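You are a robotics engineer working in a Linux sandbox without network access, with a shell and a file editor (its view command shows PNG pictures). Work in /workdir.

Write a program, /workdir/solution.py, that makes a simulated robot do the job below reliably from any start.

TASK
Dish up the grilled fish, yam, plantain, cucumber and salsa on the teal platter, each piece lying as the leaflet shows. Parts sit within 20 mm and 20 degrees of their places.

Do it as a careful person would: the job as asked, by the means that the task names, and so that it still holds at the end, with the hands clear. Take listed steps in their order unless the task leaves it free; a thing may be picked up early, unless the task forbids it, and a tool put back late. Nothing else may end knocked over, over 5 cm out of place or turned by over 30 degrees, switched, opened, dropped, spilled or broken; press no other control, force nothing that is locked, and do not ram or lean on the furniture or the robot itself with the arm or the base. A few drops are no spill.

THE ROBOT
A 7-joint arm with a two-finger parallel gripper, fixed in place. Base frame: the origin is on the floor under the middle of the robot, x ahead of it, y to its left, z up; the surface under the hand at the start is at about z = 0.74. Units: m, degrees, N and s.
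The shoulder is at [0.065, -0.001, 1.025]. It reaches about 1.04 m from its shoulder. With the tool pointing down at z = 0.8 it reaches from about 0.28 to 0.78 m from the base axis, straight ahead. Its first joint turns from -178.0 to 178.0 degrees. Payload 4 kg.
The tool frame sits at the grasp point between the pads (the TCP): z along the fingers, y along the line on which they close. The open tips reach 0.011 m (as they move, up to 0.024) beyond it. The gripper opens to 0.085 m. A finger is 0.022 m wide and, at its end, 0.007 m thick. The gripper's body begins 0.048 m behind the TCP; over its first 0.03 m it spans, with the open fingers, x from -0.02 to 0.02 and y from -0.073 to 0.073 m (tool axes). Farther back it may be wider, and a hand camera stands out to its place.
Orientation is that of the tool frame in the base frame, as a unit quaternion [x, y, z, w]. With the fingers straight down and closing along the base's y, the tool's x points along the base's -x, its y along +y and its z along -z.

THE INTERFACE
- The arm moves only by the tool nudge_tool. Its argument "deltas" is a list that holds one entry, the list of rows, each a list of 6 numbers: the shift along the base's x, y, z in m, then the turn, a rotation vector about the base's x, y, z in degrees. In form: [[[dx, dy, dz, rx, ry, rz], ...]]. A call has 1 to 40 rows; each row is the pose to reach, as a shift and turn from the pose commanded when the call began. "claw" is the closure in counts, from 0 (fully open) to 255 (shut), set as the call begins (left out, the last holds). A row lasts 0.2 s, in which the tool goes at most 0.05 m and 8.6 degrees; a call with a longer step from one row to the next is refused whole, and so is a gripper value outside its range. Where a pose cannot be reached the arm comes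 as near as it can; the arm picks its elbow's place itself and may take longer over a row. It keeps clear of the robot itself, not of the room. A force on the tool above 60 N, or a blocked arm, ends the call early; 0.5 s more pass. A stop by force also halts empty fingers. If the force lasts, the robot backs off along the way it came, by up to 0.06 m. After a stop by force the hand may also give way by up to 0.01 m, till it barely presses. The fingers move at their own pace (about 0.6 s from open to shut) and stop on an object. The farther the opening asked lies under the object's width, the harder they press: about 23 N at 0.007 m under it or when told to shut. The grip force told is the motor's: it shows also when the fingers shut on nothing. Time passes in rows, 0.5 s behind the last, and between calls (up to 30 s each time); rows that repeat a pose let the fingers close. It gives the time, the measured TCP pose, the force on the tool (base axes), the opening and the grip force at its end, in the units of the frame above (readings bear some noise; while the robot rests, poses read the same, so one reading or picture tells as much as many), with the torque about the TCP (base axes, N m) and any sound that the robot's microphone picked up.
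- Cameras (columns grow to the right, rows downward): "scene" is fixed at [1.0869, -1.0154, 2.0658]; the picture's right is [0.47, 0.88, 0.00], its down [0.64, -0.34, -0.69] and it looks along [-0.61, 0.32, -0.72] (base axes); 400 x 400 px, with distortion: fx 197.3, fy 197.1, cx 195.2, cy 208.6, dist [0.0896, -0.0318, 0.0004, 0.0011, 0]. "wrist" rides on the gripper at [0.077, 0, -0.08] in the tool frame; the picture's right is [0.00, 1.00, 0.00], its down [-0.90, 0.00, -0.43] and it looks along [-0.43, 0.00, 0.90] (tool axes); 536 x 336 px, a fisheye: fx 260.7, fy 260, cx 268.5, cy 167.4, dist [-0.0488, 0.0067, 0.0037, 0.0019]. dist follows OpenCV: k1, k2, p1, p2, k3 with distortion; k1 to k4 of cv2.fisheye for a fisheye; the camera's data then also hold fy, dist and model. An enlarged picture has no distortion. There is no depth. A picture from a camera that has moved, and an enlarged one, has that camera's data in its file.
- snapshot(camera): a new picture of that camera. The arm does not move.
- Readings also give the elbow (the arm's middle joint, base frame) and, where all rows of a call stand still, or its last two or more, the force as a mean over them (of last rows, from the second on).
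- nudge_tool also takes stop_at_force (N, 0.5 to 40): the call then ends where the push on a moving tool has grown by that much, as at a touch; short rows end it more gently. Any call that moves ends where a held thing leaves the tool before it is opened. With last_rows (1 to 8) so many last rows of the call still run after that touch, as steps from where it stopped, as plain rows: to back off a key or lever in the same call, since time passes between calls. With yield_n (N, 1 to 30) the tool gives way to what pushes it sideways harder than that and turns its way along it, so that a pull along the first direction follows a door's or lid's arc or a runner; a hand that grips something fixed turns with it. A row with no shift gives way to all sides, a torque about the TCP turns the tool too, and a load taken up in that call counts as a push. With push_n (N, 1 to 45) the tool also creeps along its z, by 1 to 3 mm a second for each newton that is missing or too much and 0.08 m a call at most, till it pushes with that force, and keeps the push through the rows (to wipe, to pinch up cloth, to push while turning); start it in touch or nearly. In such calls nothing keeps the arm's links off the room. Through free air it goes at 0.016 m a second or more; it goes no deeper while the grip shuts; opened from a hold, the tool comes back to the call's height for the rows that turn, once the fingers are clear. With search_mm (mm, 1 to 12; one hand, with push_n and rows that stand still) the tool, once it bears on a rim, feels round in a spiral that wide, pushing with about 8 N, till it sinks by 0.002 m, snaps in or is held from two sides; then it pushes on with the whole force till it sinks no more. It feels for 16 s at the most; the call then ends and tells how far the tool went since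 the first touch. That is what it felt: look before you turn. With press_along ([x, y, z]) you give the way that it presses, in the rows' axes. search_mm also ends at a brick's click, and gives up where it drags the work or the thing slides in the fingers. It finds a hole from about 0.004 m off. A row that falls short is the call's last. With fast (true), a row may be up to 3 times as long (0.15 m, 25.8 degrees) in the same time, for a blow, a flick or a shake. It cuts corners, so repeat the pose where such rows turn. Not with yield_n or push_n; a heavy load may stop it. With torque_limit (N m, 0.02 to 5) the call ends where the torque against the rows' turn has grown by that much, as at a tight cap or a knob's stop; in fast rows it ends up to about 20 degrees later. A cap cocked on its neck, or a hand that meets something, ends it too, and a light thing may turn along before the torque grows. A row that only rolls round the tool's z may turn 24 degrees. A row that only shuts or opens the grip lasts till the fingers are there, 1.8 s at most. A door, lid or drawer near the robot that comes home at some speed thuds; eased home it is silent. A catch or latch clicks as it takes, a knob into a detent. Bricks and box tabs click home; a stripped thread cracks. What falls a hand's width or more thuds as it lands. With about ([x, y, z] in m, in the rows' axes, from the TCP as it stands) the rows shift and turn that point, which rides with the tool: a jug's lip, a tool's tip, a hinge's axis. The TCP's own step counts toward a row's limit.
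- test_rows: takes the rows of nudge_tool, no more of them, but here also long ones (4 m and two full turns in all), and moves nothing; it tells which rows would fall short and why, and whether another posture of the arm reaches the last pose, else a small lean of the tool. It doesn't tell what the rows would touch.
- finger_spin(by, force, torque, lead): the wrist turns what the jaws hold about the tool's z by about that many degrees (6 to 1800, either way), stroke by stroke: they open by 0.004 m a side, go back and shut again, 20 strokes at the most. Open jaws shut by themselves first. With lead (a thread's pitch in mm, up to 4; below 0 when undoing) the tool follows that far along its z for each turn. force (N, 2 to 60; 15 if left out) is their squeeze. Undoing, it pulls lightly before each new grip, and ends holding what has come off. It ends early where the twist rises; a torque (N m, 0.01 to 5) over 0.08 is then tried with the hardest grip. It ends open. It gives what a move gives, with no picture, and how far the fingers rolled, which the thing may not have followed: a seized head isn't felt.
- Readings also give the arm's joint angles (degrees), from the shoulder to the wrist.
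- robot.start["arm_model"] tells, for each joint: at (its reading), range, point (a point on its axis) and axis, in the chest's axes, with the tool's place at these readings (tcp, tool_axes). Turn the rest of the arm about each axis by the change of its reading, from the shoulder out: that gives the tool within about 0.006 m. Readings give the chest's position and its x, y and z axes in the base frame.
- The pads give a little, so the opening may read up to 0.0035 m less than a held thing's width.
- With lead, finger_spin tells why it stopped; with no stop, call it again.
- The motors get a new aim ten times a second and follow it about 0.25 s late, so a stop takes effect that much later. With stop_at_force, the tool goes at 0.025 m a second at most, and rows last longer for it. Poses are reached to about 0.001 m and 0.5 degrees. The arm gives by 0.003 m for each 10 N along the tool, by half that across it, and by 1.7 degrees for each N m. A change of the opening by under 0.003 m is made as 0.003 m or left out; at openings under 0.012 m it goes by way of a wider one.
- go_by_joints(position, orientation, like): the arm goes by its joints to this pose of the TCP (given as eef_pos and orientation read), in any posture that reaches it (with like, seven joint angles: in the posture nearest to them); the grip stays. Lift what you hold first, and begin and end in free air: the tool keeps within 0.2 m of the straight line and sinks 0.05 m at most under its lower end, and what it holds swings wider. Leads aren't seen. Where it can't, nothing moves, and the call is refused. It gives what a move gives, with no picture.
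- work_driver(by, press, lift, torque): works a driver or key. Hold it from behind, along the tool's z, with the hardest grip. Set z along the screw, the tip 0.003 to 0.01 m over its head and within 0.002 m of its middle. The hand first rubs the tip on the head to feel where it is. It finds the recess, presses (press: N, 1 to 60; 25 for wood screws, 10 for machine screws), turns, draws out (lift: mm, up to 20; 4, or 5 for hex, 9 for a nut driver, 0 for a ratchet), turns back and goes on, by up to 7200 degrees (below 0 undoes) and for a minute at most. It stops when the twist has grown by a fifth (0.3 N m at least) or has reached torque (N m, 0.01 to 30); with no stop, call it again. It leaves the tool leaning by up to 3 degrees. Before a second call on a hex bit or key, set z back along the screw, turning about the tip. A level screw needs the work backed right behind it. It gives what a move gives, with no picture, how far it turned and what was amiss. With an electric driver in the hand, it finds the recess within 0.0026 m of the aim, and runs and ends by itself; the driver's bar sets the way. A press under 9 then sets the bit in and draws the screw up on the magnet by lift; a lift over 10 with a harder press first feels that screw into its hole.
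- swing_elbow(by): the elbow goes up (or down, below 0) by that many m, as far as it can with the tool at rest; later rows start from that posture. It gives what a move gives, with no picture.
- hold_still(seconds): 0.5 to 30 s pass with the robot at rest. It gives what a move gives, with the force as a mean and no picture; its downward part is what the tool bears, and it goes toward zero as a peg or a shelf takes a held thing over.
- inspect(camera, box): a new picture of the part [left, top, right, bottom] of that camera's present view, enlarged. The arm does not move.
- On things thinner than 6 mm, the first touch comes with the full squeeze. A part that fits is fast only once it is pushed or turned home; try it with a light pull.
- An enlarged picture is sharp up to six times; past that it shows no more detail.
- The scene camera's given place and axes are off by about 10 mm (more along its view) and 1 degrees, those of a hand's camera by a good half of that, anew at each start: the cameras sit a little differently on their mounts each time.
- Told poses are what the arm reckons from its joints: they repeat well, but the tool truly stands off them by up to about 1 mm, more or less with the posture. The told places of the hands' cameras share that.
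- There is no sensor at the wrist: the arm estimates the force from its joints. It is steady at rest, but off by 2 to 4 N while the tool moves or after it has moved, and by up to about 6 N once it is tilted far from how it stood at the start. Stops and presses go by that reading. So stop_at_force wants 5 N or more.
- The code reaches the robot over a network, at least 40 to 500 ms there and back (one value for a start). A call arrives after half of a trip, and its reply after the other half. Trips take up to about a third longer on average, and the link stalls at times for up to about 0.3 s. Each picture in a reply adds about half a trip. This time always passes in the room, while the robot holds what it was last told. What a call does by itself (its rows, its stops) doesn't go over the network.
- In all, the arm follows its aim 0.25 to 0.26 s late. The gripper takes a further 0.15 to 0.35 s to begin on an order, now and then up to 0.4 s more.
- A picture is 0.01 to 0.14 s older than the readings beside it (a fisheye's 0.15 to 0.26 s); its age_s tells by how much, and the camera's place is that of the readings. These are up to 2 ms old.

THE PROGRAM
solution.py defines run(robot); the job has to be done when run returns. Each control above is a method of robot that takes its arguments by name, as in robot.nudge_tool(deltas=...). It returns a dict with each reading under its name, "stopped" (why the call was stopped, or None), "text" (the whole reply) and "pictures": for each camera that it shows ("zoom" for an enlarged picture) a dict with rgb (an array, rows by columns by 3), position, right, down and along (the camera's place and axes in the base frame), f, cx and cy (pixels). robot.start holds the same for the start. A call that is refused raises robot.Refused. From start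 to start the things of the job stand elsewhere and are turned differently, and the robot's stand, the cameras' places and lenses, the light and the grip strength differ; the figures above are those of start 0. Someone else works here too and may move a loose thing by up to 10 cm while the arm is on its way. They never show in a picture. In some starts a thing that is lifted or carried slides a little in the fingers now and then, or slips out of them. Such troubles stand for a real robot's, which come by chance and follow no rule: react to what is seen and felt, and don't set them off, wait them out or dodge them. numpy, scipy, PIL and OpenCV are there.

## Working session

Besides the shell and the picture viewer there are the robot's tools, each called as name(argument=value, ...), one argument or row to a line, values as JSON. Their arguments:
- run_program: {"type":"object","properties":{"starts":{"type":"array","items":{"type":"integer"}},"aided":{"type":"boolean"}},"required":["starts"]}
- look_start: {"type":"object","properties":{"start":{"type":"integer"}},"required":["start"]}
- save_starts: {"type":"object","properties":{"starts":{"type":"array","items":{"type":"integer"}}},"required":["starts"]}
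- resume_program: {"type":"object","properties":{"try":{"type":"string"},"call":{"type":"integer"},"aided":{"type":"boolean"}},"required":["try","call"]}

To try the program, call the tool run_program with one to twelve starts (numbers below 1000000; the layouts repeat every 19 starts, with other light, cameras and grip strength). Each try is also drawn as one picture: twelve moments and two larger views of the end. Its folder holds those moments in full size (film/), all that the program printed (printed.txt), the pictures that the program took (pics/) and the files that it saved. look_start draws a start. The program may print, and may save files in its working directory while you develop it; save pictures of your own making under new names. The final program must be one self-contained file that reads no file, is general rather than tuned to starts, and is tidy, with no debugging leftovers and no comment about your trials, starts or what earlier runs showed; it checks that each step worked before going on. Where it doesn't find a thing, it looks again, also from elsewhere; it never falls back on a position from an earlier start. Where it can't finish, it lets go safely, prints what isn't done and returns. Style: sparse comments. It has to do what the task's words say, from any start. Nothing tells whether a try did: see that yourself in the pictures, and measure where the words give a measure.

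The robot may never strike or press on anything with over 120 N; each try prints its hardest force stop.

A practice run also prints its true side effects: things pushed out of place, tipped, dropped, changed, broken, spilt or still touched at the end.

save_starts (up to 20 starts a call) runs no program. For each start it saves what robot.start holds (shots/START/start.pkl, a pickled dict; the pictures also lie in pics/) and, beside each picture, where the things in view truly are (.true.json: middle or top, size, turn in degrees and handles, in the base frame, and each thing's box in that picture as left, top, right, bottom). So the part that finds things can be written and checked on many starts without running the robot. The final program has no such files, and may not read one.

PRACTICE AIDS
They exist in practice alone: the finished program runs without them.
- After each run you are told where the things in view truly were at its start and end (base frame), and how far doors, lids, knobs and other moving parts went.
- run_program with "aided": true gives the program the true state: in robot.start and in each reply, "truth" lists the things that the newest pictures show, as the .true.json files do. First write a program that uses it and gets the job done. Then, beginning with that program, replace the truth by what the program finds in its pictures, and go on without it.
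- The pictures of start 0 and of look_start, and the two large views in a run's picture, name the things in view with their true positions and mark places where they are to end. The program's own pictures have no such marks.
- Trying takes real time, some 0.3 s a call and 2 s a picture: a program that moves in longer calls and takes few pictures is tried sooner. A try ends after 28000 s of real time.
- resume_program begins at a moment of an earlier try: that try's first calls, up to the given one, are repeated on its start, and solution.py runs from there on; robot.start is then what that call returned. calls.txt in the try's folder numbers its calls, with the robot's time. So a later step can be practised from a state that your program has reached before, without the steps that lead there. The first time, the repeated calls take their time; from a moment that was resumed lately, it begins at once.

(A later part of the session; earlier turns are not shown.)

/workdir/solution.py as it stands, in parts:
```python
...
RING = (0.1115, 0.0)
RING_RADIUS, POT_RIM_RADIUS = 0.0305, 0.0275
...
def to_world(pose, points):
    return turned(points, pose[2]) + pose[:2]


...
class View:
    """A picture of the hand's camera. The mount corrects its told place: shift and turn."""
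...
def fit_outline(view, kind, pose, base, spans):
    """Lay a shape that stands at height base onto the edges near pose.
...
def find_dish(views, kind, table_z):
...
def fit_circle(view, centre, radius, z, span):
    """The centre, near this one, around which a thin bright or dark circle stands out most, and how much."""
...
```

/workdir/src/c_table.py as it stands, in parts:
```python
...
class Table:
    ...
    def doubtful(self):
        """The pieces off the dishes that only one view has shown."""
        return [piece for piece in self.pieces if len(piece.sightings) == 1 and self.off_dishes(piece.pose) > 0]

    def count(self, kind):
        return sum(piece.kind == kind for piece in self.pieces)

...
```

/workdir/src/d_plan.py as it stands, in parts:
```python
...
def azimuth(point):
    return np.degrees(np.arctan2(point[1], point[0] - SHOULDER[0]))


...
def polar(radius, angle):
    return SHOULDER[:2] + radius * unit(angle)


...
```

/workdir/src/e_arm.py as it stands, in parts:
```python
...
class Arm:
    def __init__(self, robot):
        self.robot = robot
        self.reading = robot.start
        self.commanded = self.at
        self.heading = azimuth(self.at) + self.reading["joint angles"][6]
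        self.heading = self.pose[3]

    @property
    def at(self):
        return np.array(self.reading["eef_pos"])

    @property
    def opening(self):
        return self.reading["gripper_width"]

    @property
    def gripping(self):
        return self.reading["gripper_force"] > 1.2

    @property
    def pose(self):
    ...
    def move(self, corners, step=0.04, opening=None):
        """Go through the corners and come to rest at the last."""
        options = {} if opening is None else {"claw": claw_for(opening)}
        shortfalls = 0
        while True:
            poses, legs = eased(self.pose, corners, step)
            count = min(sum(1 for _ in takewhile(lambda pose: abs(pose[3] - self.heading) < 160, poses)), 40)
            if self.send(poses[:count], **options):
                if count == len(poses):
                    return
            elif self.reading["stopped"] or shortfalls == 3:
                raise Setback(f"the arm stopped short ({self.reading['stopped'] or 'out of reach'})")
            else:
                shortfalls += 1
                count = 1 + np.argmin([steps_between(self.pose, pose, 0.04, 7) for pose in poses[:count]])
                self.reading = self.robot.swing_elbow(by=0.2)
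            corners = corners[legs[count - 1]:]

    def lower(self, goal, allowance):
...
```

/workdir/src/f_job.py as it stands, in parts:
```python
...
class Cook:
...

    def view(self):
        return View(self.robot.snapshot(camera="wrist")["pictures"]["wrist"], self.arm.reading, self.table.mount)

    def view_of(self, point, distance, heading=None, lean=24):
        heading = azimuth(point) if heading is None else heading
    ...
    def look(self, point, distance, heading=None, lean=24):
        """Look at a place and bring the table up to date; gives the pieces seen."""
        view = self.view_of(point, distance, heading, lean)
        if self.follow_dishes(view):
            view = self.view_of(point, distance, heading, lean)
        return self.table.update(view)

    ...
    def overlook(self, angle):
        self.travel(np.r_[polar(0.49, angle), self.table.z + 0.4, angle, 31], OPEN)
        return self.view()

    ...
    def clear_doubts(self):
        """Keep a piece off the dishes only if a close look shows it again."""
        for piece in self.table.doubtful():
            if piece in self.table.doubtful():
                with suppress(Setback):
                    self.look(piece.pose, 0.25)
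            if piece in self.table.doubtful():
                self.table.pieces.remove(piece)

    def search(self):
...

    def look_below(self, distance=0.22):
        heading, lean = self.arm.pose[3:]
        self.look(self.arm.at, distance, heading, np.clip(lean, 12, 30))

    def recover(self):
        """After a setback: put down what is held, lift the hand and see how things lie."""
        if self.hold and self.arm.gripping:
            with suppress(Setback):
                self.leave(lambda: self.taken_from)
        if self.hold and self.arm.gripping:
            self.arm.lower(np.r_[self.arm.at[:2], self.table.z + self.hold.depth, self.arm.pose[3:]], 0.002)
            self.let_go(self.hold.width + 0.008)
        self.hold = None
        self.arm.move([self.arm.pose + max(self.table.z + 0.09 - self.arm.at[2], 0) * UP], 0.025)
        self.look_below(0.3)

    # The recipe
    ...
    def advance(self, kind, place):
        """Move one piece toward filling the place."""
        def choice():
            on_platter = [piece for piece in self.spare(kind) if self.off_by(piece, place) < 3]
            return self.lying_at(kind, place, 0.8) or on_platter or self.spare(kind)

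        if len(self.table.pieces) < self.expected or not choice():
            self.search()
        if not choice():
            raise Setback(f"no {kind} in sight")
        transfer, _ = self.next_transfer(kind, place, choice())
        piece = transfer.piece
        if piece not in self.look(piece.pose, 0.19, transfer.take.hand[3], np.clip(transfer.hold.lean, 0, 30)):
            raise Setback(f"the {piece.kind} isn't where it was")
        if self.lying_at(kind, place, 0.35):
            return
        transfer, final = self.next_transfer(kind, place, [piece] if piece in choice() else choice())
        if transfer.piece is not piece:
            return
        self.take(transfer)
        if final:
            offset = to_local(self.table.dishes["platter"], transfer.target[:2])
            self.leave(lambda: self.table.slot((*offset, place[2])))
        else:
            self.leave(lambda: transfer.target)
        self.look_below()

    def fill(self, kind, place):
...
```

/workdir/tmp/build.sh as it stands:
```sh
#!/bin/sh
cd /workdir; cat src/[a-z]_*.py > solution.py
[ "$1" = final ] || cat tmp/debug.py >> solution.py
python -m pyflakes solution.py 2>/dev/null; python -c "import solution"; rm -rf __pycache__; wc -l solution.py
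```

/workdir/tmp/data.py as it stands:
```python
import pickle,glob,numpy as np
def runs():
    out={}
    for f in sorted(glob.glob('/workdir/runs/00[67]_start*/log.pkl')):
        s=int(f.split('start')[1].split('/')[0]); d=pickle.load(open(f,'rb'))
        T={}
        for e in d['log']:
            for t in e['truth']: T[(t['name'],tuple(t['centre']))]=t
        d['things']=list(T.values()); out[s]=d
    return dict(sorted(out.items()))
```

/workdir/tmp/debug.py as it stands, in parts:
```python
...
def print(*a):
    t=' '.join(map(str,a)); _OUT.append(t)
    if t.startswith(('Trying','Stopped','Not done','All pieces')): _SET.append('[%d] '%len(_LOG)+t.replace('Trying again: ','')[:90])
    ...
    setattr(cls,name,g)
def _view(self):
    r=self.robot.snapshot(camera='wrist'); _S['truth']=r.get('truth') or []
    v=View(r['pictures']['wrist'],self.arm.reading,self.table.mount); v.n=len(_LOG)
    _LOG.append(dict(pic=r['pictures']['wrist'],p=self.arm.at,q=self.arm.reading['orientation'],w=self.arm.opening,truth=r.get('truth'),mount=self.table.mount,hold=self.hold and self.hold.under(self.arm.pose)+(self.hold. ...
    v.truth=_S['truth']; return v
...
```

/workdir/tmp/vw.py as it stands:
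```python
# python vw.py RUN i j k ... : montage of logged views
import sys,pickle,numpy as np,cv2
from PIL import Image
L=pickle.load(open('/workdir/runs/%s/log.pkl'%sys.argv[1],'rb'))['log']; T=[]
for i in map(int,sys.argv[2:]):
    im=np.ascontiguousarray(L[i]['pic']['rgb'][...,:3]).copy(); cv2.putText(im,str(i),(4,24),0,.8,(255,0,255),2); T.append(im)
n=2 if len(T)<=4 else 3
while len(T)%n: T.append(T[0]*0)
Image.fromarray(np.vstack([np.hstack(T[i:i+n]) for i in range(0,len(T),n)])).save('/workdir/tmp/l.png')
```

```bash
cd /workdir; python - <<'E'
def sub(f,a,b):
    s=open(f).read(); assert s.count(a)==1,(f,a,s.count(a)); open(f,'w').write(s.replace(a,b))
sub('src/e_arm.py','''    @property
    def pose(self):''','''    @property
    def elbow_askew(self):
        return abs(self.reading["joint angles"][2]) > 45

    @property
    def pose(self):''')
sub('src/e_arm.py','''                self.reading = self.robot.swing_elbow(by=0.2)
            corners = corners[legs[count - 1]:]
''','''                self.raise_elbow()
            corners = corners[legs[count - 1]:]

    def raise_elbow(self):
        self.reading = self.robot.swing_elbow(by=0.2)

    def unwind(self):
        """Take the plain posture, with the elbow on top, in the present pose."""
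        angle = azimuth(self.at)
        self.reading = self.robot.go_by_joints(
            position=self.at.tolist(), orientation=list(self.reading["orientation"]),
            like=[angle, 10, 0, 80, 0, 70, self.heading - angle])
        self.commanded = self.at
''')
sub('src/f_job.py','''    def view(self):
        return''','''    def view(self):
        if self.arm.elbow_askew and not self.hold:
            self.arm.raise_elbow()
        return''')
sub('src/f_job.py','polar(0.49, angle)','polar(0.51, angle)')
sub('src/f_job.py','''        self.look_below(0.3)
''','''        place = self.arm.pose
        if self.arm.elbow_askew:
            self.overlook(azimuth(place))
            self.arm.unwind()
        self.look(place, 0.3, place[3], np.clip(place[4], 12, 30))
''')
sub('src/f_job.py','''    def look_below(self, distance=0.22):
        heading, lean = self.arm.pose[3:]
        self.look(self.arm.at, distance, heading, np.clip(lean, 12, 30))
''','''    def look_below(self, hand, distance):
        self.look(hand, distance, hand[3], np.clip(hand[4], 12, 30))
''')
sub('src/f_job.py','''        self.look(place, 0.3, place[3], np.clip(place[4], 12, 30))
''','''        self.look_below(place, 0.3)
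''')
sub('src/f_job.py','''        self.look_below()
''','''        self.look_below(self.arm.pose, 0.22)
''')
sub('src/f_job.py','''        for piece in self.table.doubtful():
            if piece in self.table.doubtful():
                with suppress(Setback):
                    self.look(piece.pose, 0.25)
            if piece in self.table.doubtful():
                self.table.pieces.remove(piece)
''','''        for _ in range(6):
            for piece in self.table.doubtful()[:1]:
                with suppress(Setback):
                    self.look(piece.pose, 0.25)
                if piece in self.table.doubtful():
                    self.table.pieces.remove(piece)
''')
sub('tmp/debug.py','''def _view(self):
''','''def _view(self):
    if self.arm.elbow_askew and not self.hold:
        q=self.arm.reading['joint angles'][:3]; self.arm.raise_elbow(); print(' elbow',q,self.arm.reading['joint angles'][:3])
''')
E
tmp/build.sh
```

```text
1347 solution.py
```

run_program(
  starts=[14,5,7,8,9,10],
  aided=true,
)

```text
start 14: the program ran to its end; ended at 674 s after 263 calls; force stops 0; side effects: none; picture: runs/040_start14/film.png
truly, at the start (base frame, m): teal platter middle [0.428, -0.152, 0.749], turned -92.0 degrees; grilled fish middle [0.55, -0.466, 0.755], turned -90.0 degrees; grilled fish middle [0.47, -0.466, 0.755], turned -90.0 degrees; yam slice middle [0.512, 0.217, 0.753], turned 51.0 degrees; yam slice middle [0.674, 0.14, 0.749], turned -149.0 degrees; yam slice middle [0.678, 0.334, 0.749], turned -50.0 degrees; yam slice middle [0.482, 0.142, 0.753], turned -90.0 degrees; plantain slice middle [0.409, 0.249, 0.752], turned 0.0 degrees; plantain slice middle [0.331, 0.241, 0.752], turned -57.0 degrees; plantain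 slice middle [0.409, 0.125, 0.752], turned 0.0 degrees; plantain slice middle [0.273, 0.079, 0.748], turned 83.0 degrees; plantain slice middle [0.34, 0.147, 0.752], turned -90.0 degrees; cucumber slice middle [0.397, -0.517, 0.752], turned -90.0 degrees; cucumber slice middle [0.335, -0.517, 0.752], turned -90.0 degrees; salsa pot middle [0.361, -0.441, 0.765], turned -123.0 degrees; white tray middle [0.445, 0.187, 0.746], turned -90.0 degrees
truly, at the end (base frame, m): teal platter middle [0.428, -0.152, 0.749], turned -92.0 degrees; grilled fish middle [0.395, -0.089, 0.757], turned -92.0 degrees; grilled fish middle [0.471, -0.093, 0.757], turned -93.0 degrees; yam slice middle [0.527, -0.119, 0.755], turned 19.0 degrees; yam slice middle [0.524, -0.19, 0.755], turned 169.0 degrees; yam slice middle [0.522, -0.261, 0.755], turned -62.0 degrees; yam slice middle [0.53, -0.048, 0.755], turned -103.0 degrees; plantain slice middle [0.338, -0.089, 0.754], turned -40.0 degrees; plantain slice middle [0.333, -0.206, 0.754], turned 140.0 degrees; plantain slice middle [0.341, -0.03, 0.754], turned -41.0 degrees; plantain slice middle [0.332, -0.266, 0.754], turned -40.0 degrees; plantain slice middle [0.335, -0.147, 0.754], turned 139.0 degrees; cucumber slice middle [0.474, -0.22, 0.754], turned -163.0 degrees; cucumber slice middle [0.381, -0.215, 0.754], turned -103.0 degrees; salsa pot middle [0.427, -0.264, 0.767], turned -125.0 degrees; fish platter leaflet middle [0.744, -0.148, 0.873], turned -96.0 degrees
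[9] search
[18] the arm stopped short (stopped in row 3: the held thing left the tool; the commanded pose 
[63] All pieces lie on the platter as the leaflet shows.
cpu 125 takes 16 TRUE f7/-1 f2/0 s3 c1 c3 p3/-1 p2/0 p2/-1 p2/0 p2/0 y6 y6 y5 y6

start 5: the program ran to its end; ended at 566 s after 220 calls; force stops 0; side effects: none; picture: runs/040_start5/film.png
truly, at the start (base frame, m): teal platter middle [0.437, 0.404, 0.749], turned -45.0 degrees; grilled fish middle [0.754, 0.236, 0.755], turned -45.0 degrees; grilled fish middle [0.697, 0.179, 0.755], turned -45.0 degrees; yam slice middle [0.327, 0.8, 0.749], turned -103.0 degrees; yam slice middle [0.324, 0.666, 0.753], turned -45.0 degrees; yam slice middle [0.233, 0.757, 0.753], turned 134.0 degrees; yam slice middle [0.276, 0.618, 0.753], turned -45.0 degrees; plantain slice middle [0.148, 0.642, 0.752], turned 45.0 degrees; plantain slice middle [0.192, 0.598, 0.752], turned 45.0 degrees; plantain slice middle [0.236, 0.554, 0.752], turned 45.0 degrees; plantain slice middle [0.115, 0.578, 0.752], turned -45.0 degrees; plantain slice middle [0.191, 0.511, 0.752], turned -35.0 degrees; salsa pot middle [0.578, 0.145, 0.765], turned 177.0 degrees; white tray middle [0.218, 0.624, 0.746], turned -45.0 degrees
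truly, at the end (base frame, m): teal platter middle [0.437, 0.404, 0.749], turned -45.0 degrees; grilled fish middle [0.365, 0.42, 0.757], turned -45.0 degrees; grilled fish middle [0.419, 0.474, 0.757], turned -45.0 degrees; yam slice middle [0.528, 0.445, 0.755], turned -97.0 degrees; yam slice middle [0.478, 0.496, 0.755], turned -50.0 degrees; yam slice middle [0.579, 0.396, 0.755], turned 79.0 degrees; yam slice middle [0.427, 0.547, 0.755], turned -60.0 degrees; plantain slice middle [0.413, 0.294, 0.754], turned 6.0 degrees; plantain slice middle [0.287, 0.419, 0.754], turned 6.0 degrees; plantain slice middle [0.328, 0.377, 0.754], turned 6.0 degrees; plantain slice middle [0.455, 0.253, 0.754], turned -171.0 degrees; plantain slice middle [0.369, 0.336, 0.754], turned 7.0 degrees; cucumber slice middle [0.516, 0.391, 0.754], turned 20.0 degrees; cucumber slice middle [0.451, 0.323, 0.754], turned -120.0 degrees; salsa pot middle [0.516, 0.325, 0.767], turned 173.0 degrees
[52] All pieces lie on the platter as the leaflet shows.
cpu 105 takes 14 TRUE f3/0 f6/0 s0 c1 c1 p2/-1 p2/-1 p2/0 p2/-1 p2/2 y3 y2 y1 y3

start 7: the program ran to its end; ended at 616 s after 240 calls; force stops 0; side effects: none; picture: runs/040_start7/film.png
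truly, at the start (base frame, m): teal platter middle [0.526, 0.344, 0.749], turned -42.0 degrees; grilled fish middle [0.825, 0.165, 0.755], turned -45.0 degrees; grilled fish middle [0.768, 0.109, 0.755], turned -45.0 degrees; yam slice middle [0.337, 0.683, 0.753], turned -10.0 degrees; yam slice middle [0.395, 0.595, 0.753], turned -45.0 degrees; yam slice middle [0.283, 0.611, 0.753], turned -45.0 degrees; yam slice middle [0.346, 0.547, 0.753], turned -45.0 degrees; plantain slice middle [0.219, 0.571, 0.752], turned 45.0 degrees; plantain slice middle [0.263, 0.528, 0.752], turned 45.0 degrees; plantain slice middle [0.257, 0.411, 0.752], turned -26.0 degrees; plantain slice middle [0.186, 0.507, 0.752], turned -45.0 degrees; plantain slice middle [0.145, 0.451, 0.748], turned -36.0 degrees; cucumber slice middle [0.783, -0.005, 0.752], turned -83.0 degrees; cucumber slice middle [0.736, -0.049, 0.752], turned 120.0 degrees; salsa pot middle [0.671, 0.036, 0.765], turned -128.0 degrees; red tray middle [0.751, 0.09, 0.746], turned -45.0 degrees
truly, at the end (base frame, m): teal platter middle [0.526, 0.344, 0.749], turned -42.0 degrees; grilled fish middle [0.454, 0.356, 0.757], turned -43.0 degrees; grilled fish middle [0.506, 0.414, 0.757], turned -43.0 degrees; yam slice middle [0.667, 0.344, 0.755], turned 7.0 degrees; yam slice middle [0.615, 0.391, 0.755], turned -57.0 degrees; yam slice middle [0.51, 0.486, 0.755], turned -69.0 degrees; yam slice middle [0.562, 0.439, 0.755], turned -57.0 degrees; plantain slice middle [0.418, 0.314, 0.754], turned 9.0 degrees; plantain slice middle [0.375, 0.354, 0.754], turned 9.0 degrees; plantain slice middle [0.504, 0.234, 0.754], turned -170.0 degrees; plantain slice middle [0.459, 0.275, 0.754], turned -170.0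 degrees; plantain slice middle [0.548, 0.195, 0.754], turned -173.0 degrees; cucumber slice middle [0.605, 0.334, 0.754], turned -85.0 degrees; cucumber slice middle [0.543, 0.265, 0.754], turned 158.0 degrees; salsa pot middle [0.608, 0.269, 0.767], turned -130.0 degrees
[12] the arm stopped short (stopped in row 2: the held thing left the tool; the commanded pose 
[54] All pieces lie on the platter as the leaflet shows.
cpu 127 takes 15 TRUE f5/-1 f6/-1 s1 c2 c1 p1/-1 p1/-1 p4/0 p3/0 p3/-3 y3 y3 y3 y3

start 8: the program ran to its end; ended at 608 s after 239 calls; force stops 0; side effects: none; picture: runs/040_start8/film.png
truly, at the start (base frame, m): teal platter middle [0.466, 0.403, 0.749], turned -41.0 degrees; grilled fish middle [0.754, 0.236, 0.755], turned -45.0 degrees; grilled fish middle [0.697, 0.179, 0.755], turned -45.0 degrees; yam slice middle [0.38, 0.792, 0.749], turned -129.0 degrees; yam slice middle [0.398, 0.701, 0.749], turned -142.0 degrees; yam slice middle [0.139, 0.767, 0.749], turned 37.0 degrees; yam slice middle [0.276, 0.618, 0.753], turned -45.0 degrees; plantain slice middle [0.148, 0.642, 0.752], turned 45.0 degrees; plantain slice middle [0.192, 0.598, 0.752], turned 45.0 degrees; plantain slice middle [0.236, 0.554, 0.752], turned 45.0 degrees; plantain slice middle [0.115, 0.578, 0.752], turned -45.0 degrees; plantain slice middle [0.172, 0.521, 0.752], turned -45.0 degrees; salsa pot middle [0.564, 0.112, 0.765], turned 90.0 degrees; white tray middle [0.218, 0.624, 0.746], turned -45.0 degrees
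truly, at the end (base frame, m): teal platter middle [0.466, 0.403, 0.749], turned -41.0 degrees; grilled fish middle [0.396, 0.415, 0.757], turned -40.0 degrees; grilled fish middle [0.445, 0.473, 0.757], turned -42.0 degrees; yam slice middle [0.555, 0.45, 0.755], turned -130.0 degrees; yam slice middle [0.609, 0.404, 0.755], turned -153.0 degrees; yam slice middle [0.502, 0.498, 0.755], turned -4.0 degrees; yam slice middle [0.448, 0.544, 0.755], turned -66.0 degrees; plantain slice middle [0.36, 0.371, 0.754], turned 10.0 degrees; plantain slice middle [0.315, 0.409, 0.754], turned 10.0 degrees; plantain slice middle [0.405, 0.332, 0.754], turned 10.0 degrees; plantain slice middle [0.493, 0.254, 0.754], turned -169.0 degrees; plantain slice middle [0.45, 0.293, 0.754], turned -170.0 degrees; cucumber slice middle [0.547, 0.397, 0.754], turned -126.0 degrees; cucumber slice middle [0.485, 0.324, 0.754], turned -56.0 degrees; salsa pot middle [0.55, 0.329, 0.767], turned 89.0 degrees
[10] something lies under the fingers at the fish
[55] All pieces lie on the platter as the leaflet shows.
cpu 112 takes 15 TRUE f6/-1 f3/1 s1 c2 c0 p1/-1 p0/-1 p1/-1 p1/-1 p1/0 y3 y3 y2 y3

start 9: the program ran to its end; ended at 638 s after 235 calls; force stops 0; side effects: none; picture: runs/040_start9/film.png
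truly, at the start (base frame, m): teal platter middle [0.481, 0.354, 0.749], turned -45.0 degrees; grilled fish middle [0.792, 0.2, 0.755], turned -45.0 degrees; grilled fish middle [0.736, 0.143, 0.755], turned -45.0 degrees; yam slice middle [0.296, 0.694, 0.753], turned -45.0 degrees; yam slice middle [0.355, 0.78, 0.749], turned -62.0 degrees; yam slice middle [0.311, 0.583, 0.753], turned -45.0 degrees; plantain slice middle [0.184, 0.607, 0.752], turned 45.0 degrees; plantain slice middle [0.194, 0.467, 0.752], turned -75.0 degrees; plantain slice middle [0.216, 0.38, 0.748], turned -54.0 degrees; plantain slice middle [0.245, 0.555, 0.752], turned 38.0 degrees; plantain slice middle [0.296, 0.523, 0.752], turned -48.0 degrees; salsa pot middle [0.594, 0.096, 0.765], turned 35.0 degrees; white tray middle [0.253, 0.588, 0.746], turned -45.0 degrees
truly, at the end (base frame, m): teal platter middle [0.481, 0.354, 0.749], turned -45.0 degrees; grilled fish middle [0.41, 0.368, 0.757], turned -45.0 degrees; grilled fish middle [0.464, 0.423, 0.757], turned -45.0 degrees; yam slice middle [0.522, 0.445, 0.755], turned -50.0 degrees; yam slice middle [0.572, 0.396, 0.755], turned 124.0 degrees; yam slice middle [0.622, 0.345, 0.755], turned -67.0 degrees; yam slice middle [0.472, 0.496, 0.755], turned -60.0 degrees; plantain slice middle [0.33, 0.369, 0.754], turned 6.0 degrees; plantain slice middle [0.496, 0.203, 0.754], turned -173.0 degrees; plantain slice middle [0.455, 0.244, 0.754], turned 6.0 degrees; plantain slice middle [0.414, 0.285, 0.754], turned 7.0 degrees; plantain slice middle [0.37, 0.327, 0.754], turned -173.0 degrees; cucumber slice middle [0.559, 0.338, 0.754], turned -120.0 degrees; cucumber slice middle [0.493, 0.272, 0.754], turned 17.0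 degrees; salsa pot middle [0.56, 0.274, 0.767], turned 32.0 degrees
[56] All pieces lie on the platter as the leaflet shows.
cpu 117 takes 15 TRUE f3/0 f7/0 s1 c3 c3 p2/-1 p4/0 p3/0 p2/-1 p2/0 y2 y1 y2 y1

start 10: the program ran to its end; ended at 58 s after 23 calls; force stops 0; side effects: none; picture: runs/040_start10/film.png
truly, at the start (base frame, m): teal platter middle [0.387, 0.261, 0.749], turned -46.0 degrees; grilled fish middle [0.719, 0.13, 0.755], turned -45.0 degrees; grilled fish middle [0.662, 0.073, 0.755], turned -45.0 degrees; yam slice middle [0.27, 0.6, 0.753], turned 128.0 degrees; yam slice middle [0.377, 0.628, 0.749], turned -161.0 degrees; yam slice middle [0.172, 0.602, 0.753], turned -76.0 degrees; yam slice middle [0.155, 0.726, 0.749], turned -91.0 degrees; plantain slice middle [0.113, 0.536, 0.752], turned 45.0 degrees; plantain slice middle [0.158, 0.505, 0.752], turned 136.0 degrees; plantain slice middle [0.078, 0.45, 0.752], turned 59.0 degrees; plantain slice middle [0.092, 0.361, 0.748], turned 135.0 degrees; plantain slice middle [0.206, 0.412, 0.752], turned 60.0 degrees; cucumber slice middle [0.636, -0.03, 0.752], turned 140.0 degrees; cucumber slice middle [0.619, -0.091, 0.752], turned -163.0 degrees; salsa pot middle [0.552, 0.061, 0.765], turned -24.0 degrees; fish platter leaflet middle [0.647, 0.482, 0.873], turned -44.0 degrees
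truly, at the end (base frame, m): teal platter middle [0.387, 0.261, 0.749], turned -46.0 degrees; grilled fish middle [0.719, 0.13, 0.755], turned -45.0 degrees; grilled fish middle [0.662, 0.073, 0.755], turned -45.0 degrees; yam slice middle [0.27, 0.6, 0.753], turned 128.0 degrees; yam slice middle [0.377, 0.628, 0.749], turned -161.0 degrees; yam slice middle [0.172, 0.602, 0.753], turned -76.0 degrees; yam slice middle [0.155, 0.726, 0.749], turned -91.0 degrees; plantain slice middle [0.113, 0.536, 0.752], turned 45.0 degrees; plantain slice middle [0.158, 0.505, 0.752], turned 136.0 degrees; plantain slice middle [0.078, 0.45, 0.752], turned 59.0 degrees; plantain slice middle [0.092, 0.361, 0.748], turned 135.0 degrees; plantain slice middle [0.206, 0.412, 0.752], turned 60.0 degrees; cucumber slice middle [0.636, -0.03, 0.752], turned 140.0 degrees; cucumber slice middle [0.619, -0.091, 0.752], turned -163.0 degrees; salsa pot middle [0.552, 0.061, 0.765], turned -24.0 degrees
[4] Stopped: the arm stopped short (out of reach)
[4] Not done: 2 x fish, 1 x salsa, 2 x cucumber, 5 x plantain, 4 x yam not in place
cpu 5 takes 0 TRUE f389/1 f400/1 s148 c324 c317 p135/54 p188/54 p244/54 p301/54 p359/54 y226 y282 y344 y408
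```

```bash
cd /workdir; cut -c1-240 runs/040_start10/dbg.txt; tail -12 runs/040_start10/calls.txt; for s in 14 7 8; do echo == $s; grep -B12 -A14 "^Trying" runs/040_start$s/dbg.txt | grep -v "F0\.[0-9] dt" | cut -c1-200; done; grep -h elbow runs/040*/dbg.txt | head -20
```

```text
 locate platter False None False
 locate platter False None False
 locate platter False None False
 locate platter False None False
 SHORT [ -0.0188   0.4465   1.3393 100.0261  31.0859] [ -0.025    0.4466   1.3398 101.0845  31.0191] [45.5, 21.6, -99.6, 54.9, 41.7, 98.0, -23.6] None
 SHORT [ -0.0187   0.4462   1.3395 100.1344  31.0345] [ -0.1836   0.4481   1.14   118.5329  31.    ] [45.2, 21.5, -99.7, 55.0, 41.5, 97.8, -23.5] None
 SHORT [ -0.0187   0.4462   1.3395 100.1344  31.0345] [ -0.1836   0.4481   1.14   118.5329  31.    ] [45.2, 21.5, -99.7, 55.0, 41.5, 97.8, -23.5] None
 SHORT [ -0.0187   0.4462   1.3395 100.1344  31.0345] [ -0.1836   0.4481   1.14   118.5329  31.    ] [45.2, 21.5, -99.7, 55.0, 41.5, 97.8, -23.5] None
Stopped: the arm stopped short (out of reach)
 SHORT [-0.0181  0.4478  1.3358 99.9841 30.8905] [ -0.0286   0.5022   1.14   100.0029  31.    ] [44.9, 21.9, -99.7, 55.5, 41.2, 97.4, -23.7] None
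 SHORT [ -0.0195   0.4466   1.3389 100.0261  31.0859] [ -0.0286   0.5022   1.14   100.0029  31.    ] [45.9, 22.5, -101.5, 55.1, 43.5, 98.6, -24.7] None
 SHORT [-0.0191  0.4476  1.336  99.9644 30.8058] [ -0.0286   0.5022   1.14   100.0029  31.    ] [45.8, 22.8, -101.3, 55.3, 43.2, 98.4, -24.8] None
 SHORT [ -0.0192   0.4456   1.3384 100.5497  31.1304] [ -0.0286   0.5022   1.14   100.0029  31.    ] [45.3, 22.6, -101.8, 55.4, 43.1, 98.4, -24.2] None
Not done: 2 x fish, 1 x salsa, 2 x cucumber, 5 x plantain, 4 x yam not in place
12 44.6 s nudge_tool
13 45.6 s swing_elbow
14 46.5 s nudge_tool
15 47.5 s swing_elbow
16 48.3 s nudge_tool
17 49.8 s nudge_tool
18 50.8 s swing_elbow
19 52.5 s nudge_tool
20 53.4 s swing_elbow
21 55.1 s nudge_tool
22 56.2 s swing_elbow
23 57.9 s nudge_tool
== 14
 view 17 n=14 c2 f1/0
TAKE t=180 fish [  0.5511  -0.4654 270.    ] cost 7.9 hold [0.0134 0.     0.    ] -6 1.5 hand [  0.5511  -0.452    0.7712 -90.      -6.    ] open 0.0700
 lower True [-0.255   0.0735  0.1261] False
  stroke 94 53.7 +1.0 F4.3 dt1.2
 held w0.0547 F4.3
 SHORT [  0.5508  -0.4521   0.7936 -89.9233  -5.9148] [  0.3948  -0.0748   0.8042 -92.2038  -6.    ] [-46.3, 67.2, -5.5, 39.2, 0.8, 77.8, -46.1] stopped in row 3: the held thing left the tool; the com
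Trying again: the arm stopped short (stopped in row 3: the held thing left the tool; the commanded pose is now the measured one)
 view 18 n=14 c2 c2 s1 f2/0
 view 19 n=14 c2 f2/-0
TAKE t=207 fish [  0.5522  -0.4646 270.6391] cost 8.6 hold [0.0184 0.     0.    ] 12 1.7 hand [  0.552   -0.4462   0.772  -89.3609  12.    ] open 0.0660
 lower True [-0.1847  0.2038 -0.3811] False
  stroke 94 53.7 +1.0 F4.0 dt1.2
 held w0.0547 F4.0
 lower True [ 0.5617 -0.106   0.9189] True
 letgo F4.0 w0.0547 [  0.3956  -0.0699   0.7739 -92.1215  11.7766]
== 7
 view 11 n=14 c2 f1/-0
TAKE t=144 fish [  0.8246   0.1655 314.7163] cost 10.1 hold [0.019 0.    0.   ] 30 2.9 hand [  0.8112   0.179    0.7737 -45.2837  30.    ] open 0.0660
 lower True [-0.212  -0.0727 -0.7021] False
  stroke 94 53.7 +0.4 F7.3 dt1.3
 held w0.0541 F7.3
 SHORT [  0.8109   0.1792   0.7826 -45.3553  30.0827] [  0.4399   0.3701   0.8067 -42.3462  30.    ] [32.7, 75.5, 35.7, 33.9, -6.8, 63.2, -68.6] stopped in row 2: the held thing left the tool; the com
Trying again: the arm stopped short (stopped in row 2: the held thing left the tool; the commanded pose is now the measured one)
 view 12 n=14 c0 c2 s1 f1/-0
 view 13 n=14 c1 f0/-0
TAKE t=171 fish [  0.8248   0.1653 314.8761] cost 10.2 hold [0.019 0.    0.   ] 30 2.9 hand [  0.8114   0.1788   0.7737 -45.1239  30.    ] open 0.0660
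 lower True [ 0.1356 -0.2184 -0.4021] False
  stroke 95 53.3 +1.4 F3.8 dt1.1
 held w0.0547 F3.8
== 8
 view 8 n=14 c1 p1/-1 p0/0 c0 y0 f1/0 p1/-1 p1/0 p0/-1 y1 f0/0 y2
 view 9 n=14 c1 c1 f1/1 f1/-0
TAKE t=114 fish [  0.6984   0.1792 315.5152] cost 5.3 hold [0.015 0.    0.   ] 0 0.0 hand [  0.6877   0.1897   0.7689 -44.4848   0.    ] open 0.0660
 lower False [-0.6147  0.1947 12.5757] True
Trying again: something lies under the fingers at the fish
 view 10 n=14 c1 c1 s1 f1/-0 f1/-1 GONE fish[  0.6984   0.1792 315.5152]
 view 11 n=14 c0 c1 f1/0
TAKE t=143 fish [  0.6957   0.1495 315.1239] cost 1.2 hold [0.015 0.    0.   ] 0 0.0 hand [  0.6851   0.1601   0.7689 -44.8761   0.    ] open 0.0760
 lower True [ 0.417  -0.2167  0.5757] False
  stroke 95 53.3 +1.5 F3.8 dt1.2
 held w0.0548 F3.8
 elbow [-25.6, 11.4, -59.0] [-0.2, 6.5, -28.4]
 elbow [-19.1, 39.0, 45.5] [-37.6, 33.5, 14.8]
 elbow [12.4, 50.8, -55.3] [31.9, 39.5, -15.4]
 elbow [41.7, 56.9, -65.5] [58.6, 42.9, -21.6]
 elbow [18.4, 47.6, -50.3] [39.8, 37.4, -12.8]
 elbow [69.7, 29.9, 50.5] [60.2, 26.2, 36.1]
 elbow [58.3, 55.0, 61.4] [37.0, 44.2, 13.8]
 elbow [59.6, 55.7, -47.7] [69.3, 49.6, -20.5]
 elbow [20.5, 56.4, -54.0] [44.1, 44.0, -7.0]
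```

```bash
cd /workdir; python tmp/vw.py 040_start10 0 1 2 3; grep -A12 -m1 "TAKE" runs/040_start7/dbg.txt | cut -c1-100;  grep -B14 -m1 "^Trying" runs/040_start7/dbg.txt | cut -c1-100; cat tmp/lib.py; python - <<'E'
import sys,pickle; sys.path.insert(0,'/workdir')
import solution as S, numpy as np
from solution import *
L=pickle.load(open('runs/040_start10/log.pkl','rb'))['log']
V=[View(l['pic'],dict(eef_pos=l['p'],orientation=l['q'],gripper_width=l['w']),np.zeros(6)) for l in L]
for n in range(1,5):
    views=V[:n]; rough,score=find_dish(views,'platter',.74)
    fits=[(fit_outline(v,'platter',rough,.74,(0.018,0.005,0.0015)),v) for v in views]
    (pose,edges,share),view=max(fits,key=lambda fit: fit[0][1]*fit[0][2]**2)
    S._b.print(rough,score,pose,edges,share,[[fit_circle(v,to_world(pose,side*np.array(RING)),RING_RADIUS,.746,.008)[1] for side in (1,-1)] for v in views])
E
```

```text
TAKE t=102 fish [  0.7683   0.1088 315.4435] cost 5.0 hold [0.0166 0.     0.    ] 6 0.4 hand [  0.75
  stroke 92 54.3 -0.2 F0.1 dt1.1
  stroke 57 66.0 +0.5 F0.0 dt1.2
  stroke 93 54.0 +0.1 F0.0 dt1.1
  stroke 57 66.0 +0.5 F0.1 dt1.0
  stroke 94 53.7 +0.4 F0.1 dt1.1
  stroke 57 66.0 +0.5 F0.0 dt1.2
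  stroke 95 53.3 -0.1 F0.2 dt1.1
  stroke 57 66.0 +0.5 F0.0 dt1.2
 lower True [ 0.3596 -0.0134 -0.4415] False
  stroke 95 53.3 +1.4 F3.1 dt1.2
 held w0.0547 F3.1
 lower True [ 0.0423 -0.1465  0.6585] False
  stroke 58 65.7 -0.1 F0.0 dt1.1
 view 10 n=14 f1/-0
 view 11 n=14 c2 f1/-0
TAKE t=144 fish [  0.8246   0.1655 314.7163] cost 10.1 hold [0.019 0.    0.   ] 30 2.9 hand [  0.811
  stroke 92 54.3 +0.1 F0.1 dt1.2
  stroke 57 66.0 +0.5 F0.0 dt1.1
  stroke 93 54.0 +0.4 F0.0 dt1.2
  stroke 57 66.0 +0.5 F0.0 dt1.1
  stroke 94 53.7 -0.5 F0.0 dt1.2
  stroke 57 66.0 +0.5 F0.1 dt1.2
 lower True [-0.212  -0.0727 -0.7021] False
  stroke 94 53.7 +0.4 F7.3 dt1.3
 held w0.0541 F7.3
 SHORT [  0.8109   0.1792   0.7826 -45.3553  30.0827] [  0.4399   0.3701   0.8067 -42.3462  30.    ]
Trying again: the arm stopped short (stopped in row 2: the held thing left the tool; the commanded p
import glob,sys,types
src=''.join(open(f).read() for f in sorted(glob.glob('/workdir/src/[a-z]_*.py')))
open('/workdir/tmp/sol.py','w').write(src)
sys.path.insert(0,'/workdir/tmp')
from sol import *
from data import *
np.set_printoptions(precision=3,suppress=True,linewidth=220)
KIND={'grilled fish':'fish','salsa pot':'salsa','cucumber slice':'cucumber','plantain slice':'plantain','yam slice':'yam','teal platter':'platter','white tray':'white tray','red tray':'red tray'}
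def mkview(e,cal): return View(e['pic'],dict(eef_pos=e['p'],orientation=e['q'],gripper_width=e['w']),cal)
[  0.3914   0.2598 135.    ] 0.4755101799964905 [  0.3923   0.2607 135.    ] 0.7136500732537274 0.5204081632653061 [[np.float32(-0.017227476), 0.0]]
[  0.3899   0.2582 135.    ] 0.7371810674667358 [  0.392    0.2606 135.    ] 0.7182366589509521 0.5102040816326531 [[np.float32(-0.016991008), 0.0], [0.0, np.float32(0.7799979)]]
[  0.3923   0.2598 135.    ] 0.7197704315185547 [  0.3923   0.2607 135.1039] 0.7132096694975626 0.5204081632653061 [[np.float32(-0.016802566), 0.0], [0.0, np.float32(0.78395647)], [0.0, 0.0]]
[  0.3909   0.2589 135.    ] 0.7171768546104431 [  0.3921   0.2607 134.8961] 0.717795979868724 0.5153061224489796 [[np.float32(-0.016771728), 0.0], [0.0, np.float32(0.7815222)], [0.0, 0.0], [0.0, 0.0]]
```

View /workdir/tmp/l.png

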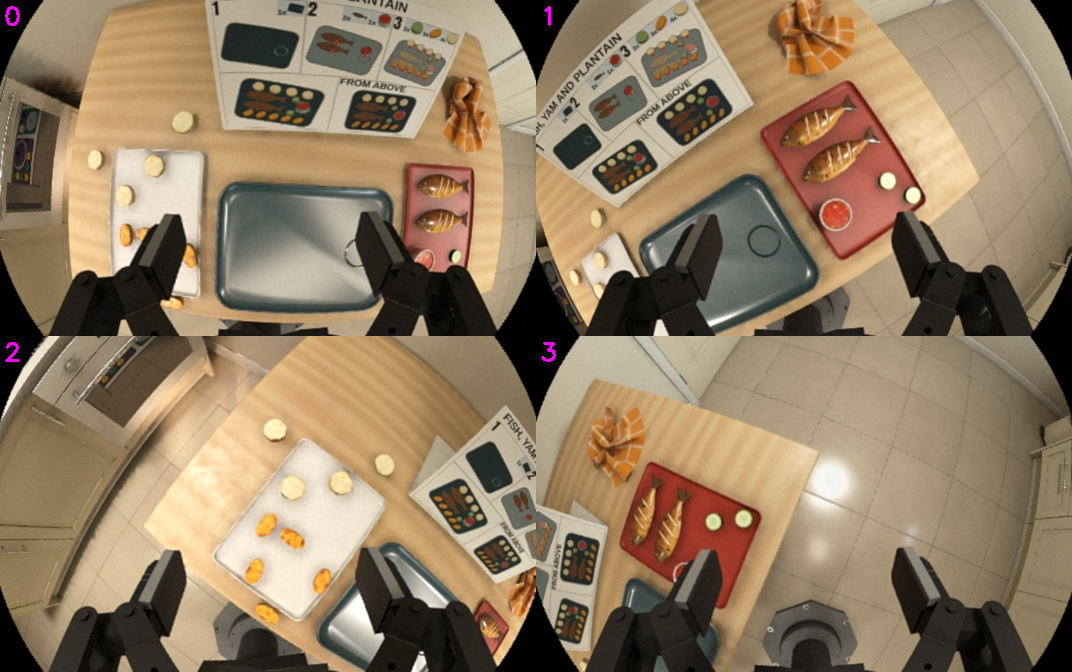

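```bash
cd /workdir; python - <<'E'
import pickle,numpy as np,glob
for f in sorted(glob.glob('runs/033*/D.pkl')):
    D=pickle.load(open(f,'rb')); out=[]
    for W,dry,c,b,e in D:
        ask=85*(1-c/255); We=e[1]+np.interp(e[2],[0,.5,1.2,2.6,5.1,6.5,12],[0,.3,.9,1.9,2.9,3.7,6])
        out.append(((dry[-1]+dry[-2]-1)/2-ask,ask,dry[-2]-ask,dry[-1]-ask,e[1]-ask,e[2],b[0],'!' if We<W-1.5 else '',len(dry),W))
    print(f); 
    for o in sorted(out): print('  %.2f ask%.1f up%.1f lo%.1f  err%.1f F%.1f t%.1f %s n%d W%.0f'%o) if o[0]<-.3 or o[7] else None
    print('  rest',np.round([o[0] for o in sorted(out) if o[0]>=-.3 and not o[7]],2))
E
```

```text
runs/033_start0/D.pkl
  -0.42 ask53.7 up0.7 lo-0.6  err1.5 F2.7 t1.1  n2 W57
  -0.42 ask53.7 up0.7 lo-0.6  err1.5 F3.6 t1.2  n3 W57
  -0.32 ask51.7 up0.8 lo-0.5  err1.0 F2.4 t1.2  n3 W55
  -0.32 ask51.7 up0.8 lo-0.5  err1.4 F3.7 t1.2  n3 W55
  -0.30 ask55.0 up0.6 lo-0.2  err-0.2 F0.3 t1.2 ! n2 W57
  -0.17 ask54.7 up0.9 lo-0.3  err-0.3 F0.4 t1.2 ! n2 W57
  rest [-0.3  -0.28 -0.17 -0.17 -0.15 -0.12 -0.12 -0.12 -0.12 -0.07 -0.07 -0.07
 -0.03 -0.02 -0.02 -0.02  0.02  0.03]
runs/033_start1/D.pkl
  -0.43 ask49.3 up0.7 lo-0.5  err0.7 F2.9 t1.5  n3 W52
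  -0.42 ask53.7 up0.6 lo-0.5  err0.3 F0.1 t1.4 ! n2 W57
  -0.37 ask54.7 up0.6 lo-0.4  err0.6 F2.1 t1.4  n2 W57
  -0.37 ask54.7 up0.6 lo-0.4  err0.6 F2.2 t1.5  n3 W57
  -0.35 ask50.0 up0.7 lo-0.4  err0.3 F1.9 t1.8  n3 W52
  0.15 ask52.0 up1.2 lo0.1  err0.1 F0.0 t1.5 ! n2 W54
  rest [-0.3  -0.3  -0.3  -0.23 -0.23 -0.23 -0.22 -0.18 -0.17 -0.17 -0.15 -0.15
 -0.15 -0.15 -0.1  -0.03  0.03  0.15]
runs/033_start18/D.pkl
  -0.47 ask53.7 up0.7 lo-0.7  err1.0 F3.8 t1.2  n2 W57
  -0.43 ask53.3 up0.8 lo-0.6  err0.8 F4.8 t1.5  n3 W57
  -0.42 ask54.7 up0.4 lo-0.3  err0.4 F0.1 t2.0 ! n3 W57
  -0.30 ask53.0 up0.7 lo-0.3  err1.4 F4.4 t1.4  n4 W57
  -0.13 ask52.3 up0.7 lo0.1  err0.1 F0.7 t1.3 ! n3 W55
  rest [-0.28 -0.28 -0.25 -0.25 -0.23 -0.22 -0.22 -0.22 -0.18 -0.17 -0.15 -0.1
 -0.1  -0.1  -0.08 -0.08 -0.08 -0.07 -0.07]
runs/033_start2/D.pkl
  -0.42 ask54.7 up0.4 lo-0.3  err0.4 F2.8 t1.3  n3 W57
  -0.35 ask55.0 up0.5 lo-0.2  err0.5 F2.4 t1.3  n3 W57
  -0.32 ask53.7 up0.7 lo-0.4  err1.1 F3.5 t1.3  n2 W57
  rest [-0.3  -0.28 -0.28 -0.28 -0.28 -0.22 -0.22 -0.18 -0.17 -0.15 -0.15 -0.15
 -0.1  -0.1  -0.08 -0.08 -0.08 -0.05  0.02  0.03  0.03]
```

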